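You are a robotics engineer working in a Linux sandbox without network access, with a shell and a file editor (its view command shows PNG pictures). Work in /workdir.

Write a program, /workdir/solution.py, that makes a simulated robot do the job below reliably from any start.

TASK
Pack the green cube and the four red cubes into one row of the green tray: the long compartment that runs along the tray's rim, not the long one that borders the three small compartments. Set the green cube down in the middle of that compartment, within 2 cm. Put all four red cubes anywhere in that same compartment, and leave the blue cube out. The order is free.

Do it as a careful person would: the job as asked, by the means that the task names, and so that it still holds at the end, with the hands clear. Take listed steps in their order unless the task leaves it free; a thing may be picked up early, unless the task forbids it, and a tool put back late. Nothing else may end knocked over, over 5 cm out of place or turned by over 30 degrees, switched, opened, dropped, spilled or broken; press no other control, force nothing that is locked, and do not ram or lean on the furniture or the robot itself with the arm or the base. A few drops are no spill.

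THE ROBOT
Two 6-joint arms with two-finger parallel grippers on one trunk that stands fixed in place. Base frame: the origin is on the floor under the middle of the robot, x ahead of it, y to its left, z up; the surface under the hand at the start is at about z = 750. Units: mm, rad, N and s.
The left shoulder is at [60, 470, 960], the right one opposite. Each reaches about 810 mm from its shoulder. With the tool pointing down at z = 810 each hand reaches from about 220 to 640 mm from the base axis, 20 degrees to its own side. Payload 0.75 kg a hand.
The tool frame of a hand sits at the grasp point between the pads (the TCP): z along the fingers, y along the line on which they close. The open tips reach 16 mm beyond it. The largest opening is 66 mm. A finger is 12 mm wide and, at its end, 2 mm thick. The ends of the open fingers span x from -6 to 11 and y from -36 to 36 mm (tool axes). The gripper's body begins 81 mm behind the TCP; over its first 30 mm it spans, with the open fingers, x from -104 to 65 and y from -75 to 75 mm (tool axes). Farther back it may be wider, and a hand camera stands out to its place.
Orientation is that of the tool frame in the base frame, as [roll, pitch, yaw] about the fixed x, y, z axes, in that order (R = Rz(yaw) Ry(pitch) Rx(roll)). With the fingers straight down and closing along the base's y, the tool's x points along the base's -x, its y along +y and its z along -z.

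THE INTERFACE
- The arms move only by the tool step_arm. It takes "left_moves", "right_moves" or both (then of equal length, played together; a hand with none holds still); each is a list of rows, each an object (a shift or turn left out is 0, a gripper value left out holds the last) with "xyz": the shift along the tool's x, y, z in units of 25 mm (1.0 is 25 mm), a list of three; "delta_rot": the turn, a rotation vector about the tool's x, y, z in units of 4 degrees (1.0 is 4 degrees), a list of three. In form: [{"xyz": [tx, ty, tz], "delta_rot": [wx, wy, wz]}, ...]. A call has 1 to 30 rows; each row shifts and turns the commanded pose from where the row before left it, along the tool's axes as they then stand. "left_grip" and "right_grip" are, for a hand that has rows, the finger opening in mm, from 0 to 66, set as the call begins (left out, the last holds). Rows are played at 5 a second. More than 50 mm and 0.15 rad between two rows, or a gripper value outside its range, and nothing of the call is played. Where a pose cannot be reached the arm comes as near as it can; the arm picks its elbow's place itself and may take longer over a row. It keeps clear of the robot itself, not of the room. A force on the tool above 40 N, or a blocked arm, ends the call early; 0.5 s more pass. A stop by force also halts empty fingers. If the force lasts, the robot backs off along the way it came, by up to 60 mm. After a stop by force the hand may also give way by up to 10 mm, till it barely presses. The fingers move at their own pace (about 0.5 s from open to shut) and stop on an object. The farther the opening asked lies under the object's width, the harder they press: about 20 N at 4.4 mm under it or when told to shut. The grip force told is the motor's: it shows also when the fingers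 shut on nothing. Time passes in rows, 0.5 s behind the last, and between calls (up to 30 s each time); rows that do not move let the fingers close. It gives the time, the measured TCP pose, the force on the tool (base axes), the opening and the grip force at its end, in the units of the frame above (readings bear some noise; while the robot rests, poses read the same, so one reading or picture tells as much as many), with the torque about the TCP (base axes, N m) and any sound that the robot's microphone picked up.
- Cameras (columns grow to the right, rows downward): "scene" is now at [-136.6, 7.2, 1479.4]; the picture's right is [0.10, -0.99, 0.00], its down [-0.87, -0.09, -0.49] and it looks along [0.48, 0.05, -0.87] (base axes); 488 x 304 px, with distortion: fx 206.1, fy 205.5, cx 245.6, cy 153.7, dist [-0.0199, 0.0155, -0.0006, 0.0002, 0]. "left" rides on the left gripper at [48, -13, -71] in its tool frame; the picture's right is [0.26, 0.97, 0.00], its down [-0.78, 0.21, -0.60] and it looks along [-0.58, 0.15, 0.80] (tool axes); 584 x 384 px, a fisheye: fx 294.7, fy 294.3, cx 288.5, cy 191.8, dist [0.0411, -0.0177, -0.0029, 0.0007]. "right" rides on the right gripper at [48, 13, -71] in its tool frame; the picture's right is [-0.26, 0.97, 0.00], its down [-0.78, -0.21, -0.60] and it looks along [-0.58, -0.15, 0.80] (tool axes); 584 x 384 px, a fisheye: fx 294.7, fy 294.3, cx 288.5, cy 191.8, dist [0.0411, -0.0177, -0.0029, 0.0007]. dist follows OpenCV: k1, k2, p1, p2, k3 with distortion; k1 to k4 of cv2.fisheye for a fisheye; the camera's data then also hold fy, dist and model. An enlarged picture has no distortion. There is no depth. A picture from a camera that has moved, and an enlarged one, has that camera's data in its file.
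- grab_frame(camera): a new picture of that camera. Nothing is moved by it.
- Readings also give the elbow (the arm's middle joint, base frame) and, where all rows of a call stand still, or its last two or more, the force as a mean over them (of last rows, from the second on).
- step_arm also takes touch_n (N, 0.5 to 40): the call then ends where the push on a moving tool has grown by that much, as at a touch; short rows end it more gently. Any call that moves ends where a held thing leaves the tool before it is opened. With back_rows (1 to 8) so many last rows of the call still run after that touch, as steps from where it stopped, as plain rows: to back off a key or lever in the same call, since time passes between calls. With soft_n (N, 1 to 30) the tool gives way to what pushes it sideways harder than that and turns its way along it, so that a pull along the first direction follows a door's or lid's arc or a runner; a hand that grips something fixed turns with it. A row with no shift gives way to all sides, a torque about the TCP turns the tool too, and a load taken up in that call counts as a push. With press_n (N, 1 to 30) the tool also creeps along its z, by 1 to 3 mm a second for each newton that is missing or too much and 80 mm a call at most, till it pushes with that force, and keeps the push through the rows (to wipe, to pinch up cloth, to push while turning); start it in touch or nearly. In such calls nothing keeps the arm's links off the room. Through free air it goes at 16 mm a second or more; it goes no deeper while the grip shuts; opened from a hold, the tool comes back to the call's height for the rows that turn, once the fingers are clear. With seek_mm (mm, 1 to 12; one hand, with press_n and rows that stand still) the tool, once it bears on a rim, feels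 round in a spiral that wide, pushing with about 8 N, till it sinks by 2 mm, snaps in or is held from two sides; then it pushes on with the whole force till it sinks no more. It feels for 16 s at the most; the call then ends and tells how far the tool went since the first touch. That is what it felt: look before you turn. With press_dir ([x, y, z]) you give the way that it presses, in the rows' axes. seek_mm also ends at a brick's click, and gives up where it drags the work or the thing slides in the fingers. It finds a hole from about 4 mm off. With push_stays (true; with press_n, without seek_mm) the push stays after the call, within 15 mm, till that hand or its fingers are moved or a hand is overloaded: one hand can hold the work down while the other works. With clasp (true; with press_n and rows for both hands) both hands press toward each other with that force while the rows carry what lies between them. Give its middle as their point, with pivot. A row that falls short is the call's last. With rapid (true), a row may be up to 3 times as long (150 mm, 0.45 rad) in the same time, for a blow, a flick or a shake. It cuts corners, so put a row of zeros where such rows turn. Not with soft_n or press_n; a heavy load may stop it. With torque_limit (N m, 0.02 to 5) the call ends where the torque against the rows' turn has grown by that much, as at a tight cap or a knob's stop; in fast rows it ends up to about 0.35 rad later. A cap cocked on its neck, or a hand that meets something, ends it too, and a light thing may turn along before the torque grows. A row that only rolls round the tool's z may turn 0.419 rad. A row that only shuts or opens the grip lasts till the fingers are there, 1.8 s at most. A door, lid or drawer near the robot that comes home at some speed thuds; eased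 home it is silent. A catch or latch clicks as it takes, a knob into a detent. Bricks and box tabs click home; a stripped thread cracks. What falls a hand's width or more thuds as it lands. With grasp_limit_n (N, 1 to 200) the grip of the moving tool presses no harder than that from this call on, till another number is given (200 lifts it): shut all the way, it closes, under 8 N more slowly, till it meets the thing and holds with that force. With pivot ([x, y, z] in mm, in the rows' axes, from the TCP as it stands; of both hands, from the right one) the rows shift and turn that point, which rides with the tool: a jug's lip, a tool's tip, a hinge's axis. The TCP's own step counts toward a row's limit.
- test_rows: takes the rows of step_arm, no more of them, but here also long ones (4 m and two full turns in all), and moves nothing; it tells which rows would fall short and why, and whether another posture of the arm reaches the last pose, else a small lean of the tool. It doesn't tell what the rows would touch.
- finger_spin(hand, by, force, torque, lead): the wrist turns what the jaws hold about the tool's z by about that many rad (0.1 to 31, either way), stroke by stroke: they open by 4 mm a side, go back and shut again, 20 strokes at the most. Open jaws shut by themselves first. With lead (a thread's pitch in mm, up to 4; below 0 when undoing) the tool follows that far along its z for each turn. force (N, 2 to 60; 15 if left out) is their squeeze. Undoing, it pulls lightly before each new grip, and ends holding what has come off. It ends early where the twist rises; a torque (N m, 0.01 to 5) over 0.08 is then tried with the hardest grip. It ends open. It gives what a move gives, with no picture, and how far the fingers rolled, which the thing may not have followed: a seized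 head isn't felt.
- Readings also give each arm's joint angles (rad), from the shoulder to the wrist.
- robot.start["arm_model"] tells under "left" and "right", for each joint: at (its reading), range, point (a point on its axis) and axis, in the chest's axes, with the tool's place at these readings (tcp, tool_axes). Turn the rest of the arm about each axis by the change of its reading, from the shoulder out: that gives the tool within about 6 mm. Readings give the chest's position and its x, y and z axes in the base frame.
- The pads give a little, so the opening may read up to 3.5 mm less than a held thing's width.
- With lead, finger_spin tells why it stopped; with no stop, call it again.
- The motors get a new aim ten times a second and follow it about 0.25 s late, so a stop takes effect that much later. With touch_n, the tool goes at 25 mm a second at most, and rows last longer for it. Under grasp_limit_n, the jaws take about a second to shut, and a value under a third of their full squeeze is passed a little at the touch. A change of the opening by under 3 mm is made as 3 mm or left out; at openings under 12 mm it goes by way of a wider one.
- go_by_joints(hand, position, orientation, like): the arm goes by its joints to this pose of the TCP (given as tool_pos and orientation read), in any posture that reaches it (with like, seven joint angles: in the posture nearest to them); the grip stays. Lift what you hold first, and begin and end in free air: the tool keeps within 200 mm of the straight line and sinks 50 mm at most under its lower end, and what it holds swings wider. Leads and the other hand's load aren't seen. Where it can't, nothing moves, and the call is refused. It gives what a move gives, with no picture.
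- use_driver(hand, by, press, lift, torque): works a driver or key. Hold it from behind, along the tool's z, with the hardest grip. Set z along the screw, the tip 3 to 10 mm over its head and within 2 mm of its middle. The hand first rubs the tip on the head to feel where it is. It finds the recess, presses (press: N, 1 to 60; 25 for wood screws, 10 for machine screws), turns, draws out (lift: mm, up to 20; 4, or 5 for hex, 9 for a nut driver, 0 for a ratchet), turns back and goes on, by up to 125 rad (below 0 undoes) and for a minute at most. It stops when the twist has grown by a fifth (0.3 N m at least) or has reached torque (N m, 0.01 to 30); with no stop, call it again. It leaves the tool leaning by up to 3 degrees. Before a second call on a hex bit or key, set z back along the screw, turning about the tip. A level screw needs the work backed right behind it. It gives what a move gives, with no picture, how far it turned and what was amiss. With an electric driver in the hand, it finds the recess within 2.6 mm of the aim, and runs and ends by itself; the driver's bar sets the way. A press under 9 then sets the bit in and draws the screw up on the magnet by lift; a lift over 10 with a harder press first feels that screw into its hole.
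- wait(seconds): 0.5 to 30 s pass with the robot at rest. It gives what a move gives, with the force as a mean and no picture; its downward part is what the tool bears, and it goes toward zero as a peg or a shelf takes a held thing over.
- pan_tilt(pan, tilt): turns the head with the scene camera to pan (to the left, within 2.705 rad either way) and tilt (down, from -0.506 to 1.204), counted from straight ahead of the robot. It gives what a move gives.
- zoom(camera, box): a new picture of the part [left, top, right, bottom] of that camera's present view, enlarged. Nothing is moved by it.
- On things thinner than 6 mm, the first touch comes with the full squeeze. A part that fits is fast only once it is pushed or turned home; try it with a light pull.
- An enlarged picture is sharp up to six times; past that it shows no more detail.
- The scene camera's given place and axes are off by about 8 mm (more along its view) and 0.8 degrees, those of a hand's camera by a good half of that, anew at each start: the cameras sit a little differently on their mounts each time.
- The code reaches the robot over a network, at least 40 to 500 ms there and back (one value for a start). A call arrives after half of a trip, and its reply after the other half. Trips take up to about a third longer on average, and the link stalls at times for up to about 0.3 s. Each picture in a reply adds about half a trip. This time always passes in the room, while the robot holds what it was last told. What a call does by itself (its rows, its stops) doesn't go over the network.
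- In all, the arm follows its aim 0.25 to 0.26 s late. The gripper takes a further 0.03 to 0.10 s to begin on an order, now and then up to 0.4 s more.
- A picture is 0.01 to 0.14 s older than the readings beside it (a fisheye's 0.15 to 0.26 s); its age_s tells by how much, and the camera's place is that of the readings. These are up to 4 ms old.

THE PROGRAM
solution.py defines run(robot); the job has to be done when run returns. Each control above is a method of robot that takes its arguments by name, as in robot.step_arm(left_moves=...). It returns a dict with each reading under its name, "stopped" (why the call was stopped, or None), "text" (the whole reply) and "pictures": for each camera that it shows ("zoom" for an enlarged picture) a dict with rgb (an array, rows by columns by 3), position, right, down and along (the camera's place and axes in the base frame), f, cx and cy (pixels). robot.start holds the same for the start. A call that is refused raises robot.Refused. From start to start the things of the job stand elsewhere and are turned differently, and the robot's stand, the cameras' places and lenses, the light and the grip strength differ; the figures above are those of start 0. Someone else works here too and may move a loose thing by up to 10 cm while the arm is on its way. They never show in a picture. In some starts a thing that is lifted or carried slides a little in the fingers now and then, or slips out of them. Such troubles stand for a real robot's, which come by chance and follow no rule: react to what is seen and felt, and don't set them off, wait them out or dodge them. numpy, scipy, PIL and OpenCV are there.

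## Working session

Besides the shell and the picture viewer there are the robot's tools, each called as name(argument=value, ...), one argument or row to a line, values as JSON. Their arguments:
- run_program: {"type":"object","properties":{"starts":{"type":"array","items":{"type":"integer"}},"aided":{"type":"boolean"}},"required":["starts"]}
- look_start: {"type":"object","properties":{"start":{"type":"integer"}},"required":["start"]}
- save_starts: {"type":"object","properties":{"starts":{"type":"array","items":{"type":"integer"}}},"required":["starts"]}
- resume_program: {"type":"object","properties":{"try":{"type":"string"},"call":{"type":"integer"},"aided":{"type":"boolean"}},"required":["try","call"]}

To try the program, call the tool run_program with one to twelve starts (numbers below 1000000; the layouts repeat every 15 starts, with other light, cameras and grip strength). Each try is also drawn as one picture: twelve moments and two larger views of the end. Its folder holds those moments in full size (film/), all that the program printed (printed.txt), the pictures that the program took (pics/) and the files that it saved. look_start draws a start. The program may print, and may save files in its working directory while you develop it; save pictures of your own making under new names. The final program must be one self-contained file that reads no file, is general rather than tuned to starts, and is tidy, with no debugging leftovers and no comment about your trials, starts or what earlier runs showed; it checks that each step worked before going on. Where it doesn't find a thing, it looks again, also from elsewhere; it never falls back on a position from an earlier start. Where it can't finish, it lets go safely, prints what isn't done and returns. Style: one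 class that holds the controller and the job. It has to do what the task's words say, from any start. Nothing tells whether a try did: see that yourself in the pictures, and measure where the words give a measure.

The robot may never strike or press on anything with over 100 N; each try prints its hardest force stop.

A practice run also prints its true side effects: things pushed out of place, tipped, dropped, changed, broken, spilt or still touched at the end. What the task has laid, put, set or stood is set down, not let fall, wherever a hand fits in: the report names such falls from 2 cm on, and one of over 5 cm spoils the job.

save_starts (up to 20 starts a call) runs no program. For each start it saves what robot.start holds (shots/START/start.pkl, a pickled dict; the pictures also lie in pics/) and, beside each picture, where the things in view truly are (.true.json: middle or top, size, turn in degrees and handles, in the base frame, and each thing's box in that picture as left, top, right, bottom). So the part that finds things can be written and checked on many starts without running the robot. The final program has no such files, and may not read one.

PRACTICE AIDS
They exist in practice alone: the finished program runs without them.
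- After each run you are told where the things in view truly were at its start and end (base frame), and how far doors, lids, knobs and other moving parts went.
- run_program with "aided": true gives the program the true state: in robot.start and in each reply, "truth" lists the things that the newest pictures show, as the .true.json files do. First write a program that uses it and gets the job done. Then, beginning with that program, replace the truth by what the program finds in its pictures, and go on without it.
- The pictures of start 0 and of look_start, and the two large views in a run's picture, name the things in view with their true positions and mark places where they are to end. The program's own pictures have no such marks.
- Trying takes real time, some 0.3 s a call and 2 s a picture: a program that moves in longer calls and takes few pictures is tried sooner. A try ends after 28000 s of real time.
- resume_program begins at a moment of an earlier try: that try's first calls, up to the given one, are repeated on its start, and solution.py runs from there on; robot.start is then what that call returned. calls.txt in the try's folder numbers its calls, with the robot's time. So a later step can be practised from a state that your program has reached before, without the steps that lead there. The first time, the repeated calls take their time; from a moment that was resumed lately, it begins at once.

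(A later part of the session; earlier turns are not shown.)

resume_program(
  try="runs/010_start14",
  call=172,
  aided=true,
)

```text
start 14: the program ran to its end; ended at 538 s after 183 calls; force stops 0; side effects: cube was let fall 3 cm into its place; picture: runs/016_start14/film.png
truly, at the start (base frame, mm): cube middle [297.0, 137.0, 765.0], turned 39.0 degrees; tray's long outer compartment top [450.0, 284.0, 754.0], turned 180.0 degrees; cube middle [476.0, 180.0, 765.0], turned -96.0 degrees; cube middle [474.0, 142.0, 765.0], turned -90.0 degrees; cube middle [474.0, 102.0, 765.0], turned -88.0 degrees; cube middle [476.0, 64.0, 765.0], turned -87.0 degrees; compartment tray middle [450.0, 361.0, 767.0], turned 180.0 degrees; cube middle [620.0, 131.0, 765.0], turned -90.0 degrees; read key middle [558.0, 562.0, 776.0], slid to -0.0 (shut 0.0, open 2.0); colour reader middle [580.0, 580.0, 765.0], turned -90.0 degrees; barrel plug middle [700.0, -118.0, 755.0], turned 108.0 degrees
truly, at the end (base frame, mm): cube middle [450.0, 287.0, 769.0], turned 179.0 degrees; tray's long outer compartment top [450.0, 285.0, 754.0], turned 180.0 degrees; cube middle [397.0, 287.0, 769.0], turned 1.0 degrees; cube middle [494.0, 272.0, 769.0], turned 89.0 degrees; cube middle [347.0, 286.0, 769.0], turned -90.0 degrees; cube middle [550.0, 279.0, 769.0], turned -91.0 degrees; compartment tray middle [450.0, 361.0, 767.0], turned 180.0 degrees; read key middle [558.0, 562.0, 776.0], slid to -0.0 (shut 0.0, open 2.0); colour reader middle [580.0, 580.0, 765.0], turned -90.0 degrees; sorting board middle [510.0, 810.0, 758.0], turned -90.0 degrees
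truly, parts that move: read key slides from 0 (shut) to 2 (open) mm: -0 at the start, -0 to -0 on the way, -0 at the end; turntable key slides from 0 (shut) to 2 (open) mm: -0 at the start, -0 to -0 on the way, -0 at the end; turntable plate turns from 0 (shut) to 360 (open) degrees: 0 at the start, 0 to 0 on the way, 0 at the end
#180 Done: the green cube is in the middle of the row, with the four red ones beside it.
```

resume_program(
  try="runs/010_start11",
  call=181,
  aided=true,
)

```text
start 11: the program ran to its end; ended at 546 s after 190 calls; force stops 0; side effects: red cube was dropped, not set down; cube was let fall 6 cm into its place; cube was let fall 3 cm into its place; picture: runs/017_start11/film.png
truly, at the start (base frame, mm): cube middle [230.0, 19.0, 765.0], turned 154.0 degrees; tray's long outer compartment top [532.0, 272.0, 754.0], turned -84.0 degrees; cube middle [476.0, 72.0, 765.0], turned -96.0 degrees; cube middle [474.0, 34.0, 765.0], turned -90.0 degrees; cube middle [474.0, -6.0, 765.0], turned -88.0 degrees; cube middle [476.0, -44.0, 765.0], turned -87.0 degrees; compartment tray middle [456.0, 264.0, 767.0], turned -84.0 degrees; cube middle [620.0, 22.0, 765.0], turned -90.0 degrees; read key middle [558.0, 512.0, 776.0], slid to -0.0 (shut 0.0, open 2.0)
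truly, at the end (base frame, mm): cube middle [522.0, 271.0, 769.0], turned 5.0 degrees; tray's long outer compartment top [530.0, 272.0, 754.0], turned -84.0 degrees; cube middle [541.0, 221.0, 769.0], turned -174.0 degrees; cube middle [512.0, 321.0, 769.0], turned 6.0 degrees; cube middle [515.0, 380.0, 769.0], turned 71.0 degrees; cube middle [541.0, 169.0, 769.0], turned 5.0 degrees; read key middle [558.0, 512.0, 776.0], slid to -0.0 (shut 0.0, open 2.0); colour reader middle [580.0, 530.0, 765.0], turned -90.0 degrees; compartment tray middle [454.0, 264.0, 767.0], turned -84.0 degrees; sorting board middle [510.0, 760.0, 758.0], turned -90.0 degrees
truly, parts that move: read key slides from 0 (shut) to 2 (open) mm: -0 at the start, -0 to -0 on the way, -0 at the end; turntable key slides from 0 (shut) to 2 (open) mm: -0 at the start, -0 to -0 on the way, -0 at the end; turntable plate turns from 0 (shut) to 360 (open) degrees: 0 at the start, 0 to 0 on the way, 0 at the end
#187 Done: the green cube is in the middle of the row, with the four red ones beside it.
```

resume_program(
  try="runs/010_start6",
  call=310,
  aided=true,
)

```text
start 6: the program ran to its end; ended at 527 s after 127 calls; force stops 0; side effects: red cube was dropped, not set down; cube was let fall 5 cm into its place; picture: runs/018_start6/film.png
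truly, at the start (base frame, mm): cube middle [256.0, 37.0, 765.0], turned 147.0 degrees; tray's long outer compartment top [525.0, -41.0, 754.0], turned 135.0 degrees; cube middle [470.0, -133.0, 765.0], turned -141.0 degrees; cube middle [441.0, -158.0, 765.0], turned -135.0 degrees; cube middle [414.0, -186.0, 765.0], turned -132.0 degrees; cube middle [387.0, -215.0, 765.0], turned -132.0 degrees; cube middle [537.0, -269.0, 765.0], turned -135.0 degrees; compartment tray middle [579.0, 13.0, 767.0], turned 135.0 degrees; barrel plug middle [411.0, -508.0, 755.0], turned 63.0 degrees; ferrite bead middle [467.0, -530.0, 756.0], turned 65.0 degrees; bauble middle [744.0, -465.0, 1032.0], turned -146.0 degrees; bauble middle [733.0, -506.0, 1110.0], turned -137.0 degrees
truly, at the end (base frame, mm): cube middle [527.0, -40.0, 769.0], turned 135.0 degrees; tray's long outer compartment top [525.0, -41.0, 754.0], turned 135.0 degrees; cube middle [449.0, 40.0, 769.0], turned 43.0 degrees; cube middle [466.0, 9.0, 769.0], turned 156.0 degrees; cube middle [597.0, -111.0, 769.0], turned -135.0 degrees; cube middle [561.0, -77.0, 769.0], turned 135.0 degrees; barrel plug middle [411.0, -508.0, 755.0], turned 63.0 degrees; ferrite bead middle [467.0, -530.0, 756.0], turned 65.0 degrees; bauble middle [656.0, -589.0, 1032.0], turned -105.0 degrees; cube middle [537.0, -269.0, 765.0], turned -135.0 degrees; pine cone ornament middle [698.0, -571.0, 878.0], turned -114.0 degrees; bauble middle [744.0, -465.0, 1032.0], turned -146.0 degrees; bauble middle [733.0, -506.0, 1110.0], turned -137.0 degrees
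truly, parts that move: read key slides from 0 (shut) to 2 (open) mm: -0 at the start, -0 to -0 on the way, -0 at the end; turntable plate turns from 0 (shut) to 360 (open) degrees: 0 at the start, 0 to 0 on the way, 0 at the end; turntable key slides from 0 (shut) to 2 (open) mm: -0 at the start, -0 to -0 on the way, -0 at the end
#63 Setback: no cube that is left can be moved
#68 Setback: no cube that is left can be moved
#124 Done: the green cube is in the middle of the row, with the four red ones beside it.
```

```bash
cd /workdir; for d in runs/016_* runs/017_* runs/018_*; do echo $d; grep -E 'PERCH|PICK|PUT|grip.* 0 ->|>>|SURVEY' $d/trace.txt | cut -c1-150 | head -24; done
```

```text
runs/016_start14
   PERCH#14 green [522.7 285.7 769. ] -> (array([495.4, 272.3, 798.8]), 'tilt 3') 2.5s
   PERCH#14 red [466.7 278.2 769. ] -> None 2.0s
   PERCH#17 red [466.7 278.2 769. ] -> None 2.0s
SURVEY#20 t=299 tray [444.4 373.1] -179.4 gT[-50.7 100.9] r[476.9  72.4] rT[-111.4   13.8] rT[103.2  76.9] rT[-21.3  95.1] b[619.1 143.1]
>> ODD truth [(498.0, 261.0, 800.0, 90.0, 2)]
  PICK green left@[496.2 272.6] hd-90 lean0 bank0 d481 op66.0/0 w31 c0.0
    grip#31 0 -> 28.9 32.5 [494.3 272.2 808. ]
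  PUT relay left@[300.  40.] hd0 lean0 bank0 d493 op56/0 w30 c0.0
SURVEY#67 t=371 tray [445.3 374.1] -179.2 g[296.8  37.5] r[475.5  72.7] rT[-111.    13.8] rT[-43.4  90.9] rT[107.7  77.6] b[618.2 144.6]
  PICK green left@[296.8  37.5] hd2 lean0 bank0 d493 op66.0/0 w30 c0.0
    grip#79 0 -> 28.9 33.1 [298.1  36.5 776.1]
  PUT final left@[446.4 297.6] hd1 lean0 bank0 d423 op34/0 w30 c1.1
SURVEY#103 t=420 tray [444.7 373.4] -179.2 gT[ 0.  74.9] r[475.1  74.9] rT[-110.9   14.3] rT[-43.9  89.9] rT[103.3  75.7] b[618.3 144.6]
  PICK red left@[475.1  74.9] hd-86 lean24 bank0 d513 op66.0/0 w30 c0.9
    grip#115 0 -> 28.9 32.8 [473.   79.6 772.9]
  PUT final left@[545.9 292.3] hd-89 lean24 bank0 d493 op38/0 w30 c1.2
SURVEY#141 t=478 tray [444.7 373.4] -179.2 gT[-0.  74.8] rT[-110.9   14.3] rT[-99.9  82.7] rT[103.4  75.7] rT[-44.   89.9] b[618.2 144.5]
  PICK red left@[555.9 360.7] hd-96 lean0 bank10 d472 op43/0 w35 c7.7
    grip#155 0 -> 28.9 32.5 [556.  362.9 781.5]
  PUT final left@[394.8 296.2] hd-89 lean0 bank0 d378 op38/0 w30 c0.0
SURVEY#180 t=535 tray [444.7 373.4] -179.2 gT[ 0.3 74.8] rT[-99.9  82.6] rT[52.8 74.3] rT[-44.   89.9] rT[103.2  75.7] b[618.2 144.6]
>> Done: the green cube is in the middle of the row, with the four red ones beside it.
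runs/017_start11
   PERCH#14 red [574.9 256.8 769. ] -> (array([560. , 256.3, 792.1]), 'tilt 45') 2.3s
SURVEY#23 t=323 tray [470.  261.1] -84.5 gT[ 3.7 61.9] r[488.2 -48. ] rT[51.9 82.2] rT[-109.1   72.2] rT[13.4 89.2] b[634.4  16.5]
>> ODD truth [(547.0, 260.0, 791.0, -2.0, 55)]
  PICK red left@[560.  256.3] hd21 lean12 bank10 d542 op56/7 w38 c11.6
    grip#35 0 -> 29.0 32.5 [559.2 253.6 810.6]
  PUT final left@[541.3 319.2] hd5 lean12 bank0 d465 op38/0 w30 c0.1
SURVEY#71 t=391 tray [470.  261.1] -84.5 gT[ 3.1 60.3] r[488.5 -48.2] rT[52.5 81.7] rT[-109.1   72.2] rT[-50.5  62.9] b[634.9  16.7]
  PICK green left@[530.3 263.8] hd4 lean0 bank0 d514 op38/0 w30 c2.9
    grip#83 0 -> 28.8 32.3 [531.  264.6 777.9]
  PUT final left@[540.2 267.8] hd5 lean0 bank0 d521 op38/0 w30 c0.8
SURVEY#107 t=435 tray [467.9 261. ] -84.6 gT[-0.1 68.8] r[488.8 -48.2] rT[51.4 82.7] rT[-109.5   72.5] rT[-51.2  63. ] b[633.6  17.4]
  PICK red right@[488.8 -48.2] hd1 lean24 bank0 d543 op66.0/0 w30 c2.7
    grip#120 0 -> 28.8 33.1 [482.8 -51.7 771.7]
  PUT relay right@[340.   0.] hd90 lean24 bank0 d476 op56/0 w30 c0.4
SURVEY#149 t=493 tray [467.9 261. ] -84.6 gT[-0.  68.8] r[346.3   7.6] rT[51.4 82.7] rT[-109.5   72.4] rT[-51.2  63. ] b[633.6  17.4]
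  PICK red left@[346.3   7.6] hd-1 lean24 bank0 d503 op66.0/0 w30 c0.4
    grip#162 0 -> 28.8 32.6 [341.   10.1 771. ]
  PUT final left@[553.8 165.7] hd5 lean24 bank0 d514 op34/0 w30 c1.8
SURVEY#187 t=544 tray [467.9 261. ] -84.6 gT[-0.1 68.8] rT[51.4 82.7] rT[102.7  78. ] rT[-109.5   72.4] rT[-51.2  63. ] b[633.6  17.4]
>> Done: the green cube is in the middle of the row, with the four red ones beside it.
runs/018_start6
SURVEY#20 t=415 tray [584.8  -6. ] 134.8 gT[-0.9 75. ] rT[-10.4  -1.6] rT[-101.6   75.6] rT[-51.6  76.9] rT[76.1 81.5] b[ 542.7 -290.4]
  PICK red right@[593.2 -12.2] hd50 lean35 bank-10 d579 op56/7 w46 c38.3
    grip#36 0 -> 29.4 32.6 [590.4 -12.3 790.6]
  PUT relay right@[340.  80.] hd90 lean35 bank0 d513 op56/0 w30 c1.7
SURVEY#63 t=462 tray [585.6  -6.8] 134.9 gT[ 2.2 74.5] r[338.   86.1] rT[-100.1   75.5] rT[-49.   76.6] rT[80.6 82.7] b[ 542.5 -291.4]
>> Setback: no cube that is left can be moved
SURVEY#68 t=462 tray [585.6  -6.7] 134.9 gT[ 2.1 74.5] r[338.   86.1] rT[-100.2   75.5] rT[-49.   76.6] rT[80.5 82.7] b[ 542.5 -291.4]
>> Setback: no cube that is left can be moved
SURVEY#81 t=481 tray [585.1  -6.3] 134.8 gT[ 0.4 74.5] r[339.3  85. ] rT[-101.    75.5] rT[-50.8  76.6] rT[77.5 82.4] b[ 541.9 -291. ]
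  PICK red left@[339.3  85. ] hd-87 lean12 bank0 d440 op66.0/0 w30 c0.1
    grip#94 0 -> 28.8 32.8 [339.5  85.3 774.1]
  PUT final left@[452.6  27. ] hd-45 lean12 bank10 d552 op34/0 w35 c22.0
SURVEY#124 t=527 tray [585.6  -6.7] 134.9 gT[ 2.1 74.5] rT[-100.3   75.5] rT[-49.1  76.6] rT[115.5  72.6] rT[80.6 82.7] b[ 542.5 -291.4]
>> Done: the green cube is in the middle of the row, with the four red ones beside it.
```

```bash
cd /workdir/dev && ls && cat build.sh && wc -l core.py job.py && cat core.py
```

```text
build.sh
core.py
core_v3.py
fault_doubt.py
fault_drop.py
fault_far.py
fit_finger.py
fit_kin.py
fit_tray.py
harness.py
job.py
job_v3.py
lib0.py
mont.py
prog.py
showlog.py
sub.py
t_cover.py
t_dist.py
t_fing.py
t_look.py
t_mosaic.py
t_plan.py
t_plate.py
t_slide.py
t_stats.py
t_survey.py
t_wall.py
trayfit.pkl
#!/bin/bash
# ./build.sh            harness
# ./build.sh final      clean
# ./build.sh FILE 'A=1' harness with injected faults
cd /workdir/dev
cat core.py job.py > prog.py
if [ "$1" = final ]; then cp prog.py ../solution.py
else cat prog.py harness.py > ../solution.py
  if [ -n "$1" ]; then echo "$2" >> ../solution.py; cat "$1" >> ../solution.py; fi
fi
python3 -m py_compile ../solution.py && rm -rf ../__pycache__
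  582 core.py
  608 job.py
 1190 total
"""Packs the green cube and the four red cubes into the tray's long outer compartment.

The head camera maps the tray and the cubes. Before each grasp and each release, the hand's
camera fits the edges of that map to its picture, which tells where the hand truly is.
A cube that no single hand can bring to its place is first set down where the other hand,
or another grasp, takes it over. Lengths are in mm, angles in rad, poses are 4 x 4 matrices.
"""
import contextlib
import functools
import itertools
from types import SimpleNamespace as Record

import cv2
import numpy as np
from scipy import linalg, ndimage
from scipy.spatial.transform import Rotation

DEGREE = np.pi / 180

# The table and the things on it. The tray's x runs along its long compartments.
TABLE = 750.0
HALF = 15.0
COUNTS = {"green": 1, "red": 4, "blue": 1}
TRAY_FLOOR = 4.0
ROW_Y = 76.5
RED_SLOTS, GREEN_TOLERANCE = (-103.0, -51.0, 51.0, 103.0), 13.0
TRAY_WALLS = np.array([  # middle x, y and half length, half width, half height
    [0, 115.5, 150, 4.5, 17.5], [0, -115.5, 150, 4.5, 17.5],
    [145.5, 0, 4.5, 120, 17.5], [-145.5, 0, 4.5, 120, 17.5],
    [0, 42.5, 142, 2, 16.5], [0, -35, 142, 2, 16.5],
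    [47, -73, 2, 38, 16.5], [-47, -73, 2, 38, 16.5]])

# The robot's build and its ways of moving.
SIDES = {"left": 1, "right": -1}
SHOULDER, LINK_LENGTH, HAND_LENGTH = (60.0, 470.0, 960.0), 303.0, 200.0
PLATE_MIDDLE, PLATE_HALF = (0.0, 0.0, 790.0), (182.0, 620.0, 45.0)
OPEN, FINGER_TIP = 66.0, 16.0
ROW_LENGTH, ROW_TURN, LEG_ROWS = 28.0, 0.11, 6
STILL = {"xyz": [0.0, 0.0, 0.0]}
HIGH, CARRY, LOW = 95.0, 68.0, 40.0
PARK_POSITION = (300.0, 520.0, 970.0)
HOLD_POSITIONS = {"left": (290.0, 520.0, 850.0), "right": (290.0, -280.0, 850.0)}
NEAR_AREA, WIDE_AREA = ((170, 800), (-450, 620)), ((150, 850), (-800, 800))
HEAD_TILT = 0.9
HEAD_SEARCH = ((0.12, NEAR_AREA, 2), (-0.15, WIDE_AREA, 3), (0.35, WIDE_AREA, 3))  # pan, area, tiles a side
OVERLOOK_HEIGHT = 910.0
SEARCH_POINTS = [(x, y, TABLE) for y in (350.0, 100.0, -200.0) for x in (280.0, 520.0)]

# Grasps and moves. A way of grasping or releasing lists the hand's twists against the cube, its grips
# (the finger opening and how much higher than usual the hand stays) and the opening to spare.
GRASP_DEPTH, LEAST_WIDTH = 10.0, 25.0
LEANS, FAR_LEAN, BANKS = np.radians([0, 12, 24, 35]), 48 * DEGREE, np.radians([0, 10, -10])
SQUARE, ANY_TWIST = np.arange(0, 360, 90) * DEGREE, np.arange(0, 360, 15) * DEGREE
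GRIPS = [(OPEN, 0), (56, 0), (48, 0), (43, 0), (38, 0), (56, 7), (48, 7), (43, 7)]
GRASP = Record(twists=SQUARE, grips=GRIPS, spare=7)
SKEW_GRASP = Record(twists=ANY_TWIST, grips=GRIPS, spare=7)
ROW_RELEASE = Record(twists=SQUARE, grips=[(38, 0), (34, 0)], spare=-5)
RELAY_RELEASE = Record(twists=SQUARE, grips=[(56, 0)], spare=0)
RELAY_GRASP = Record(twists=SQUARE, grips=[(OPEN, 0)], spare=0)
STRAYS = (0, -3, 3, -7, 7, -14, 14, -22, 22)
RELAY_MIDDLE, RELAY_COST, WAITING_COST = (340.0, 0.0, TABLE), 6.0, 40.0
MOST_MOVES, MOST_SETBACKS = 40, 6

# How far things may be from where they are read. The arm's errors: six joints, the map's turn
# and shift, the tool's shift and turn, and a shift and turn that change from pose to pose.
ERROR_SPREAD = np.repeat([0.03, 0.055, 0.02, 10.0, 2.0, 0.008, 2.5, 0.012], 3)
MAP_SHIFT = slice(9, 12)
HEAD_SPREAD = np.diag(np.repeat([8.0, 0.014], 3) ** 2)
MOUNT_SPREAD = np.diag(np.repeat([5.5, 0.008], 3) ** 2)
LOAD_SPREAD = np.diag(np.array([4.0, 0.7, 4.0, 0.04, 0.12, 0.02]) ** 2)
RIGID = np.repeat([0.01, 1e-5], 3)
FIXED = np.diag(RIGID ** 2)

# Kinds of edge in a picture.
CONTOUR, CREASE, RIDGE = range(3)


# ---------------------------------------------------------------------------- geometry

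def turn(vector):
    return cv2.Rodrigues(np.asarray(vector, float))[0]


def turn_vector(matrix):
    return Rotation.from_matrix(matrix).as_rotvec()


def make_pose(position, rotation=np.eye(3)):
    pose = np.eye(4)
    pose[:3, :3], pose[:3, 3] = rotation, position
    return pose


def upright(x, y, z, yaw):
    return make_pose((x, y, z), turn((0, 0, yaw)))


def raised(pose, height):
    return make_pose((0, 0, height)) @ pose


def transform(pose, points):
    return points @ pose[:3, :3].T + pose[:3, 3]


def to_local(pose, points):
    return (points - pose[:3, 3]) @ pose[:3, :3]


def nudge(pose, change, pivot):
    """The pose shifted by change[:3] and turned by change[3:] about the pivot."""
    rotation = turn(change[3:])
    return make_pose(pivot + change[:3] - rotation @ pivot, rotation) @ pose


def distance(first, second, scale):
    """How unlike two poses are; a shift by the scale counts as much as a turn of some 40 degrees."""
    return np.linalg.norm(first[:3, 3] - second[:3, 3]) / scale + np.linalg.norm(first[:3, :3] - second[:3, :3])


def heading(pose):
    """The yaw of a pose whose y axis lies about level."""
    return np.arctan2(-pose[0, 1], pose[1, 1])


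def levelled(pose):
    """A cube's pose with its axes renamed, so that y is the most level one and z the most upright."""
    level, _, steep = np.argsort(np.abs(pose[2, :3]))
    y, z = pose[:3, level], pose[:3, steep] * np.sign(pose[2, steep])
    return make_pose(pose[:3, 3], np.column_stack([np.cross(y, z), y, z]))


def wrap(angle):
    return (angle + np.pi) % (2 * np.pi) - np.pi


def tool_rotation(yaw, lean=0.0, bank=0.0):
    """Fingers down, the camera looking toward yaw, the tips leaning that way and banking to the left."""
    return turn((0, 0, yaw)) @ turn((bank, 0, 0)) @ np.diag([-1.0, 1.0, -1.0]) @ turn((0, -lean, 0))


def boxes_of(things):
    """The things' solid parts, as poses and half sizes."""
    boxes = []
    for thing in things:
        if thing.kind == "tray":
            boxes += [(thing.pose @ make_pose((x, y, h)), (a, b, h)) for x, y, a, b, h in TRAY_WALLS]
        elif thing.kind == "plate":
            boxes.append((thing.pose, PLATE_HALF))
        else:
            boxes.append((thing.pose, (HALF,) * 3))
    return (np.array([pose for pose, _ in boxes]).reshape(-1, 4, 4),
            np.array([half for _, half in boxes]).reshape(-1, 1, 3))


def clearance(points, boxes):
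    """The least distance from the points to the boxes; below zero inside one."""
    poses, halves = boxes
    excess = np.abs((points - poses[:, None, :3, 3]) @ poses[:, :3, :3]) - halves
    return (np.linalg.norm(np.maximum(excess, 0), axis=2) + np.minimum(excess.max(2), 0)).min(initial=np.inf)


def rays_hit(eye, points, boxes, grow=0.0, length=1.0):
    """Which rays from the eye meet a box, up to a multiple of the way to their point."""
    poses, halves = boxes
    start = (eye - poses[:, None, :3, 3]) @ poses[:, :3, :3]
    way = (points - eye) @ poses[:, :3, :3] + 1e-9
    low, high = (-halves - grow - start) / way, (halves + grow - start) / way
    enter, leave = np.minimum(low, high).max(2), np.maximum(low, high).min(2)
    return ((enter < leave) & (leave > 0) & (enter < length)).any(0)


@functools.lru_cache(maxsize=None)
def finger_points(opening):
    """Points on the two wedge-shaped fingers, in the tool frame."""
    points = []
    for back, side in itertools.product((0, 4, 8, 12, 16, 20, 25, 32, 45, 65, 85), (-1, 1)):
        front = 5 + 0.2 * back + (8 if back > 30 else 0)
        for x, y in itertools.product(np.linspace(-5 - 0.36 * back, front, 4), (0.1 * back, 2 + 0.46 * back)):
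            points.append((x, side * (opening / 2 + y), FINGER_TIP - back))
    return np.array(points)


HAND_BODY = np.array(
    [(x, y, -81) for x in (-104, 65) for y in range(-75, 76, 10)]
    + [(x, y, -81) for x in range(-90, 60, 15) for y in (-75, 75)]
    + list(itertools.product((-104, 65), (-75, 0, 75), (-111,)))
    + list(itertools.product((40, 58), (-24, -8, 8, 24), (-66,))), float)
CUBE_CORNERS = HALF * np.array(list(itertools.product((-1, 1), repeat=3)))
CUBE_SIDES = HALF * np.array([(x, y, 0) for x in np.linspace(-1, 1, 5) for y in np.linspace(-1, 1, 5)])


# ---------------------------------------------------------------------------- pictures

def make_view(picture):
    left, _, right = np.linalg.svd(np.array([picture[key] for key in ("right", "down", "along")]).T)
    return Record(rgb=picture["rgb"], pose=make_pose(picture["position"], left @ right),
                  focal=np.array([picture["f"], picture.get("fy", picture["f"])]),
                  centre=np.array([picture["cx"], picture["cy"]]),
                  model=picture.get("model"), dist=picture.get("dist"))


def project(view, points, pose=None):
    x, y, z = to_local(view.pose if pose is None else pose, points).T
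    if view.model == "fisheye":
        radius = np.hypot(x, y) + 1e-9
        angle = np.minimum(np.arctan2(radius, z), 1.7)
        scale = angle * np.polyval([*view.dist[3::-1], 1], angle ** 2) / radius
    else:
        scale = 1 / np.maximum(z, 1.0)
    return np.column_stack([x * scale, y * scale]) * view.focal + view.centre


def sample(image, pixels, outside=0.0):
    pixels = pixels.astype(np.float32)
    return cv2.remap(image, pixels[..., 0], pixels[..., 1], cv2.INTER_LINEAR,
                     borderMode=cv2.BORDER_CONSTANT, borderValue=outside)


def top_view(views, area):
    """Views from one place, merged as seen straight down: 1 px is 1 mm at the cubes' tops."""
    (near, far), (right, left) = area
    eye, level = views[0].pose[:3, 3], TABLE + 2 * HALF
    x, y = np.meshgrid(np.arange(far, near, -1.0), np.arange(left, right, -1.0), indexing="ij")
    points = np.column_stack([x.ravel(), y.ravel(), np.full(x.size, level)])
    total, weights = np.zeros(x.shape + (3,), np.float32), np.full(x.shape, 1e-6, np.float32)
    for view in views:
        pixels = project(view, points).reshape(x.shape + (2,))
        inset = np.minimum(pixels, np.array(view.rgb.shape[1::-1]) - 1 - pixels).min(2)
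        weight = np.clip(inset, 0, 20).astype(np.float32)
        total += sample(view.rgb, pixels) * weight[..., None]
        weights += weight
    down = make_pose(eye, [[0, -1, 0], [-1, 0, 0], [0, 0, -1]])
    return read_colours(Record(rgb=total / weights[..., None], pose=down, model=None,
                               focal=np.full(2, eye[2] - level),
                               centre=np.array([left - eye[1], far - eye[0]])))


def ramp(values, low, high):
    return np.clip((values - low) / (high - low), 0, 1).astype(np.float32)


def read_colours(view):
    """Adds, for each kind of thing, where its colour shows and a signal that falls at its edge."""
    image = cv2.GaussianBlur(view.rgb.astype(np.float32), (0, 0), 0.8)
    pixels = image[::3, ::3].reshape(-1, 3)
    pale = pixels[(pixels[:, 1] > 70) & (np.abs(pixels[:, 0] - pixels[:, 1]) < 0.12 * pixels[:, 1])]
    white = np.median(pale, axis=0) if len(pale) > 200 else np.full(3, 170.0)
    red, green, blue = cv2.split((image / [white[0], white[1], white[1]]).astype(np.float32))
    brightest = np.maximum(np.maximum(red, green), blue)
    chroma = cv2.GaussianBlur(brightest - np.minimum(np.minimum(red, green), blue), (0, 0), 1.0)
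    dark = ((brightest < 0.4) & (chroma < 0.03 + 0.2 * brightest)).astype(np.uint8)
    view.masked = cv2.morphologyEx(dark, cv2.MORPH_OPEN, np.ones((7, 7), np.uint8)).astype(np.float32)
    scale = brightest + 0.15
    view.shows = {
        "red": ramp((red - green - np.maximum(green - blue, 0)) / scale, 0.08, 0.2),
        "green": np.maximum(
            ramp(np.minimum(blue - red, 1.5 * (green - blue)) / scale, 0.07, 0.17),
            ramp(np.minimum(green - red, 3 * (blue - red)), 0.06, 0.16) * ramp(green, 0.95, 1.1)
            * ramp(green - blue, 0, 0.04)),
        "blue": ramp(np.minimum(blue - red, 2 * (blue - green)) / scale, 0.22, 0.36),
        "tray": ramp(np.minimum(green - red, 1.5 * (green - blue)) / scale, 0.06, 0.14),
        "fingers": ramp(-green, -0.42, -0.28)}
    view.signal = {"red": red - green, "green": green + blue - 2 * red, "blue": blue - red,
                   "tray": green - red, "fingers": -green}
    view.shade = np.log(red + green + blue + 0.15)
    view.bare = (green > 0.5) & (np.abs(red - green) < 0.1) & (blue < green + 0.1)
    return view


def paint(view, corners, grow):
    """The pixels that the hull of these points covers, grown by some pixels."""
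    area = np.zeros(view.masked.shape, np.uint8)
    hull = cv2.convexHull(np.round(project(view, corners)).astype(np.int32))
    cv2.fillConvexPoly(area, hull, 1)
    return cv2.dilate(area, np.ones((2 * grow + 1,) * 2, np.uint8)) > 0


# ---------------------------------------------------------------------------- edge models
# Each gives points, their tangents, their outward directions and their kinds of edge.

def cube_edges(eye):
    rows = []
    for axis, first, second in itertools.product(range(3), (-1, 1), (-1, 1)):
        along, a, b = np.roll(np.eye(3), -axis, axis=0) * [[1], [first], [second]]
        faces_seen = int(eye @ a > HALF) + int(eye @ b > HALF)
        if faces_seen:
            rows += [((a + b) * (HALF - 0.3) + along * step, along, a + b,
                      CONTOUR if faces_seen == 1 else CREASE) for step in np.linspace(-12, 12, 7)]
    return rows


def tray_loop(length, width, radius, height):
    points, outward = [], []
    for quarter in range(4):
        rotation = turn((0, 0, quarter * np.pi / 2))
        a, b = (width, length) if quarter % 2 else (length, width)
        for y in np.linspace(radius - b, b - radius, 28):
            points.append(rotation @ (a, y, height))
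            outward.append(rotation[:, 0])
        for angle in np.pi / 8 * np.arange(1, 4):
            normal = np.array([np.cos(angle), np.sin(angle), 0])
            points.append(rotation @ (np.array([a - radius, b - radius, height]) + radius * normal))
            outward.append(rotation @ normal)
    return np.array(points), np.array(outward)


TRAY_RIM, TRAY_OUTWARD = tray_loop(150, 120, 16.5, 34)
TRAY_FOOT, _ = tray_loop(141, 111, 12, 1)
TRAY_ALONG = np.cross((0, 0, 1), TRAY_OUTWARD)


def tray_edges(eye):
    wall_seen = ((eye - TRAY_RIM) * np.cross(TRAY_ALONG, TRAY_RIM - TRAY_FOOT)).sum(1) > 0
    rows = [(foot, along, outward - (0, 0, 1), CONTOUR) if seen else (rim, along, outward + (0, 0, 1), CONTOUR)
            for rim, foot, along, outward, seen in zip(TRAY_RIM, TRAY_FOOT, TRAY_ALONG, TRAY_OUTWARD, wall_seen)]
< truncated lines 361-376 >
...  rows += [(np.add(start, np.multiply(along, step)), along, outward, CONTOUR) for step in steps]
    return rows


def visible_edges(view, camera, things, poses, pivot):
    """The things' edge points in the picture, and how they shift as camera and things move."""
    eye, parts = camera[:3, 3], []
    placed = [Record(kind=thing.kind, pose=pose) for thing, pose in zip(things, poses)]
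    for index, thing in enumerate(placed):
        model = {"tray": tray_edges, "fingers": finger_edges}.get(thing.kind, cube_edges)
        points, along, outward, kinds = map(np.array, zip(*model(to_local(thing.pose, eye))))
        points = transform(thing.pose, points)
        others = [other for other in placed if other is not thing]
        twins = [other for other in others if other.kind == thing.kind]
        kinds[rays_hit(eye, points, boxes_of(twins), 1.5, np.inf)] = CREASE
        keep = ~rays_hit(eye, points, boxes_of(others), 0.7, 0.985)
        parts.append([array[keep] for array in (points, along @ thing.pose[:3, :3].T, outward @ thing.pose[:3, :3].T,
                                                kinds, np.full(len(points), index))])
    points, along, outward, kinds, owners = map(np.concatenate, zip(*parts))
    pixels = project(view, points, camera)
    slope = np.stack([project(view, points + 0.1 * axis, camera) - pixels for axis in np.eye(3)], 2) / 0.1
    normals = np.einsum("nij,nj->ni", slope, along)[:, ::-1] * (1, -1)
    normals /= np.linalg.norm(normals, axis=1, keepdims=True) + 1e-9
    normals[np.einsum("ni,nij,nj->n", normals, slope, outward) < 0] *= -1

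    def shift_about(centres):
        return np.concatenate([slope, np.cross((points - centres)[:, None], slope)], 2)

    return Record(pixels=pixels, normals=normals, kinds=kinds, owners=owners,
                  colours=np.array([thing.kind for thing in things])[owners],
                  by_camera=-shift_about(pivot), by_thing=shift_about(np.array(poses)[owners, :3, 3]))


def measure_edges(view, edges, radius):
    """How far along its normal each edge lies in the picture, which were found, which are in sight."""
    steps, gap = np.arange(-radius - 4, radius + 4.1, 0.5), 7
    lines = edges.pixels[:, None] + edges.normals[:, None] * steps[:, None]
    masked = sample(view.masked, lines, 1.0) > 0.3
    masked[edges.colours == "fingers"] = False
    response = np.zeros(masked.shape)
    for colour in set(edges.colours):
        rows = (edges.colours == colour) & (edges.kinds == CONTOUR)
        if rows.any():
            shows = sample(view.shows[colour], lines[rows])
            fall = -ndimage.gaussian_filter1d(sample(view.signal[colour], lines[rows]), 2, order=1)
            response[rows] = fall / 0.004 * (np.roll(shows, gap, 1) - np.roll(shows, -gap, 1) > 0.3)
    if radius <= 6:
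        shade = sample(view.shade, lines)
        ridges, creases = edges.kinds == RIDGE, edges.kinds == CREASE
        response[ridges] = -ndimage.gaussian_filter1d(shade[ridges], 2.5, order=2) / 0.002
        if radius <= 3:
            response[creases] = np.abs(ndimage.gaussian_filter1d(shade[creases], 2, order=1)) / 0.008
    usable = ~(np.roll(masked, gap, 1) | np.roll(masked, -gap, 1)) & (np.abs(steps) <= radius)
    peaks = (response >= np.roll(response, 1, 1)) & (response >= np.roll(response, -1, 1)) & (response > 1)
    score = np.sqrt(np.maximum(response, 0)) * peaks * usable * (1 - 0.6 * (steps / radius) ** 2)
    rows, best = np.arange(len(score)), np.clip(score.argmax(1), 1, len(steps) - 2)
    before, at, after = (response[rows, best + k] for k in (-1, 0, 1))
    offsets = steps[best] + 0.25 * np.clip((after - before) / (2 * at - before - after + 1e-9), -1, 1)
    return offsets, score[rows, best] > 0, usable[:, len(steps) // 2]


def fit(view, things, spread, pivot, radii, start=np.zeros(6)):
    """Moves the camera (covariance: spread) and the things (each within its slack) onto the picture's edges."""
    prior = linalg.block_diag(np.linalg.inv(spread), *[np.diag(thing.slack ** -2.0) for thing in things])
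    change = np.concatenate([start, np.zeros(6 * len(things))])

    def posed():
        return [nudge(thing.pose, own, thing.pose[:3, 3]) for thing, own in zip(things, change[6:].reshape(-1, 6))]

    for radius in radii:
        edges = visible_edges(view, nudge(view.pose, change[:6], pivot), things, posed(), pivot)
        offsets, found, in_sight = measure_edges(view, edges, radius)
        jacobian = np.zeros((len(offsets), 1 + len(things), 6))
        jacobian[:, 0] = np.einsum("ni,nij->nj", edges.normals, edges.by_camera)
        jacobian[np.arange(len(offsets)), 1 + edges.owners] = np.einsum("ni,nij->nj", edges.normals, edges.by_thing)
        jacobian = jacobian.reshape(len(offsets), -1)
        trust = found * np.where(edges.kinds == CREASE, 0.4, 1.0) / (0.8 + 0.15 * radius) ** 2
        misfit = offsets
        for _ in range(5):
            weights = trust / (1 + (misfit / (0.6 * radius)) ** 2) ** 2
            information = jacobian.T @ (weights[:, None] * jacobian) + prior
            step = np.linalg.solve(information, jacobian.T @ (weights * offsets) - prior @ change)
            misfit = offsets - jacobian @ step
        change = change + step
    matched = found & in_sight & (np.abs(misfit) < 1.6)
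    distinct = in_sight & (edges.kinds != CREASE)
    seen = np.bincount(edges.owners[distinct], minlength=len(things))
    hits = np.bincount(edges.owners[distinct & matched], minlength=len(things))
    return Record(camera=change[:6], spread=np.linalg.inv(information)[:6, :6], poses=posed(), seen=seen,
                  share=hits / np.maximum(seen, 1), ridges=int((matched & (edges.kinds == RIDGE)).sum()),
                  score=matched.sum() - 0.5 * (distinct & ~matched).sum() - 0.5 * change @ prior @ change)


def likely_cameras(view, things, spread, pivot):
    """A few camera changes within the spread at which the things' colours end at their contours."""
    edges = visible_edges(view, view.pose, things, [thing.pose for thing in things], pivot)
    size = np.array(view.masked.shape[::-1])
    rows = np.flatnonzero((edges.kinds == CONTOUR) & (np.abs(edges.pixels - size / 2) < size / 2 + 50).all(1))
    if len(rows) < 10:
        return [np.zeros(6)]
    rows = rows[::1 + len(rows) // 200]
    root = np.linalg.cholesky(spread)
    _, pixels_per_sigma, ways = np.linalg.svd((edges.by_camera[rows] @ root).reshape(-1, 6), full_matrices=False)
    counts = np.minimum(np.round(3 * pixels_per_sigma[:3] / np.sqrt(len(rows)) / 6), (22, 22, 5)).astype(int)
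    sigmas = np.array(list(itertools.product(*[np.arange(-n, n + 1) * 3 / max(n, 1) for n in counts])))
    sigmas = sigmas[np.linalg.norm(sigmas, axis=1) <= 3.2]
    changes = sigmas @ ways[:3] @ root.T
    scores = -1.0 * (sigmas ** 2).sum(1)
    for colour in set(edges.colours[rows]):
        own = rows[edges.colours[rows] == colour]
        shows = cv2.GaussianBlur(view.shows[colour], (0, 0), 2.5)
        if colour != "fingers":
            shows[view.masked > 0] = np.nan
        pixels = edges.pixels[own] + np.einsum("nij,kj->kni", edges.by_camera[own], changes)
        inside, outside = (sample(shows, pixels + reach * edges.normals[own], np.nan) for reach in (-5, 5))
        scores += np.nansum(inside - outside - 0.25, axis=1)
    starts = []
    while len(starts) < 3 and np.isfinite(scores).any():
        starts.append(changes[scores.argmax()])
        shifts = np.einsum("nij,kj->kni", edges.by_camera[rows[::8]], changes - starts[-1])
        scores[np.linalg.norm(shifts, axis=2).mean(1) < 20] = -np.inf
    return starts


def locate(view, things, spread, pivot):
    """The best fit of camera and things, searched over the camera's whole spread."""
    return max((fit(view, things, spread, pivot, (16, 12, 8, 6, 4, 3, 3), start)
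                for start in likely_cameras(view, things, spread, pivot)), key=lambda result: result.score)


def on_table(kind, pose, shift, twist):
    """A thing that may lie this far off its pose, but only by sliding and turning on its support."""
    return Record(kind=kind, pose=pose, slack=np.array([shift, shift, 0.2, 0.002, 0.002, twist]))


# ---------------------------------------------------------------------------- finding things

def top_point(view, pixel):
    """The x and y of a top view's pixel."""
    return view.pose[:2, 3] - (np.asarray(pixel) - view.centre)[::-1]


def outline_kernel(size, half_sizes, yaw, sweep=(0, 0)):
    """A rectangle as a top view shows it, swept along a vector in x and y."""
    corners = np.array(list(itertools.product((-1, 1), repeat=2))) * half_sizes @ turn((0, 0, yaw))[:2, :2].T
    pixels = size // 2 - np.vstack([corners, corners + sweep])[:, ::-1]
    kernel = np.zeros((size, size), np.uint8)
    cv2.fillConvexPoly(kernel, cv2.convexHull(np.round(pixels * 16).astype(np.int32)), 255, cv2.LINE_AA, 4)
    return kernel.astype(np.float32) / 255


def mean_under(image, kernel):
    return cv2.filter2D(image, -1, kernel / max(kernel.sum(), 1), borderType=cv2.BORDER_CONSTANT)


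def find_tray(view, spread):
    """The fit of the tray to a top view, or None. The dividers tell which way round it lies."""
    green = np.where(view.masked > 0, 0.4, view.shows["tray"]).astype(np.float32)
    small = cv2.resize(green, None, fx=0.25, fy=0.25, interpolation=cv2.INTER_AREA)
    guesses = []
    for yaw in np.arange(0, 180, 4) * DEGREE:
        inner, outer = outline_kernel(111, (37, 30), yaw), outline_kernel(111, (42, 35), yaw)
        _, score, _, pixel = cv2.minMaxLoc(mean_under(small, inner) - 0.7 * mean_under(small, outer - inner))
        guesses.append((score, yaw, *top_point(view, np.multiply(pixel, 4) + 1.5)))
    _, yaw, x, y = max(guesses)
    fits = [fit(view, [on_table("tray", upright(x, y, TABLE, yaw + flip), 30, 0.2)], spread, view.pose[:3, 3],
                (20, 14, 10, 6, 4, 3, 3)) for flip in (0, np.pi)]
    worse, best = sorted(fits, key=lambda result: result.ridges)
    sure = best.seen[0] > 50 and best.share[0] > 0.6 and best.ridges > worse.ridges + 10
    return best if sure else None


def support(tray, x, y):
    """The height of what a cube at x, y stands on."""
    local = to_local(tray.pose, np.array([x, y, TABLE]))
    return TABLE + (TRAY_FLOOR if abs(local[0]) < 145 and abs(local[1]) < 115 else 0)


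def cube_guesses(view, colour, tray):
    """Places in a top view with this colour, an even square top and a cube's sides, best first."""
    shows, eye = view.shows[colour], view.pose[:3, 3]
    slopes = [np.hypot(cv2.Sobel(image, -1, 1, 0), cv2.Sobel(image, -1, 0, 1)) / 8
              for image in (view.shade, view.signal[colour])]
    edge = ramp(np.maximum(*slopes), 0.015, 0.06)
    labels, _ = ndimage.label(cv2.morphologyEx((shows > 0.5).astype(np.uint8), cv2.MORPH_CLOSE, np.ones((5, 5))))
    guesses = []
    for label, (rows, columns) in enumerate(ndimage.find_objects(labels), 1):
        if not 350 < (labels[rows, columns] == label).sum() < 3000 * COUNTS[colour]:
            continue
        corner = np.maximum([columns.start - 10, rows.start - 10], 0)
        crop = np.s_[corner[1]:rows.stop + 10, corner[0]:columns.stop + 10]
        middle = top_point(view, ((columns.start + columns.stop) / 2, (rows.start + rows.stop) / 2))
        sweep = (eye[:2] - middle) * 2 * HALF / (eye[2] - TABLE)
        yaws, scores, wholes = np.arange(0, 90, 5) * DEGREE, [], []
        for yaw in yaws:
            core, inner, outer = (outline_kernel(131, (half, half), yaw) for half in (10, 13, 15.5))
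            whole, around = (outline_kernel(131, (half, half), yaw, sweep) for half in (15.5, 19))
            top = mean_under(shows[crop], inner)
            scores.append(np.where(top > 0.7, top, -9) + 0.5 * mean_under(shows[crop], whole - outer)
                          - 0.4 * mean_under(shows[crop], around - whole)
                          + mean_under(edge[crop], outer - inner) - 1.2 * mean_under(edge[crop], core))
            wholes.append(whole)
        scores = np.array(scores)
        best, unexplained = scores.max(0), np.pad(shows[crop], 65)
        grid = np.mgrid[:best.shape[0], :best.shape[1]]
        while best.max() > 1.1:
            row, column = np.unravel_index(best.argmax(), best.shape)
            which, window = scores[:, row, column].argmax(), unexplained[row:row + 131, column:column + 131]
            new = (window * wholes[which]).sum() > 170
            if new:
                x, y = top_point(view, corner + (column, row))
                floor = support(tray, x, y)
                x, y = eye[:2] + ((x, y) - eye[:2]) * (eye[2] - floor - 2 * HALF) / view.focal[0]
                guesses.append((best[row, column], upright(x, y, floor + HALF, yaws[which])))
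                window *= 1 - cv2.dilate(wholes[which], np.ones((5, 5)))
            best[np.hypot(grid[0] - row, grid[1] - column) < (27 if new else 8)] = 0
    return [pose for _, pose in sorted(guesses, key=lambda guess: -guess[0])]


def find_cubes(view, tray, missing, known):
    """Up to so many more cubes of each colour in a top view, apart from the known ones."""
    cubes = []
    for colour, count in missing.items():
        poses = [pose for pose in (cube_guesses(view, colour, tray) if count else [])
                 if all(np.linalg.norm(pose[:2, 3] - cube.pose[:2, 3]) > 25 for cube in known)]
        cubes += [on_table(colour, pose, 3, 0.12) for pose in poses[:count]]
    result = fit(view, [tray] + cubes, FIXED, view.pose[:3, 3], (4, 3, 3))
    return [on_table(cube.kind, pose, 2.0, 0.08) for cube, pose in zip(cubes, result.poses[1:])]


def find_perched(views, cube, others):
    """The pose of a cube that two views disagree on, or None: it may lie askew or on top of something."""
    sight = views[0].pose[:3, 3] - cube.pose[:3, 3]
    others = [Record(kind=other.kind, pose=other.pose, slack=RIGID) for other in others
              if other.kind == "tray" or np.linalg.norm(other.pose[:3, 3] - cube.pose[:3, 3]) < 90]

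    def refine(pose, radii):
        loose = Record(kind=cube.kind, pose=pose, slack=np.repeat([4.0, 0.25], 3))
        for radius in radii:
            results = []
            for view in views:
                results.append(fit(view, [loose] + others, FIXED, view.pose[:3, 3], [radius]))
                loose.pose = results[-1].poses[0]
        return Record(pose=loose.pose, score=sum(result.score for result in results),
                      share=min(result.share[0] for result in results))

    rough = [refine(make_pose(cube.pose[:3, 3] + sight * height / sight[2], turn((0, 0, yaw)) @ turn((tilt, 0, 0))), (10, 6, 3))
             for height in (0, 16, 30) for yaw in np.arange(0, 180, 30) * DEGREE for tilt in np.radians([0, 30, 60])]
    rough.sort(key=lambda guess: -guess.score)
    best = max((refine(guess.pose, (6, 4, 3, 3, 3)) for guess in rough[:8]), key=lambda guess: guess.score)
    return levelled(best.pose) if best.share > 0.6 else None
```

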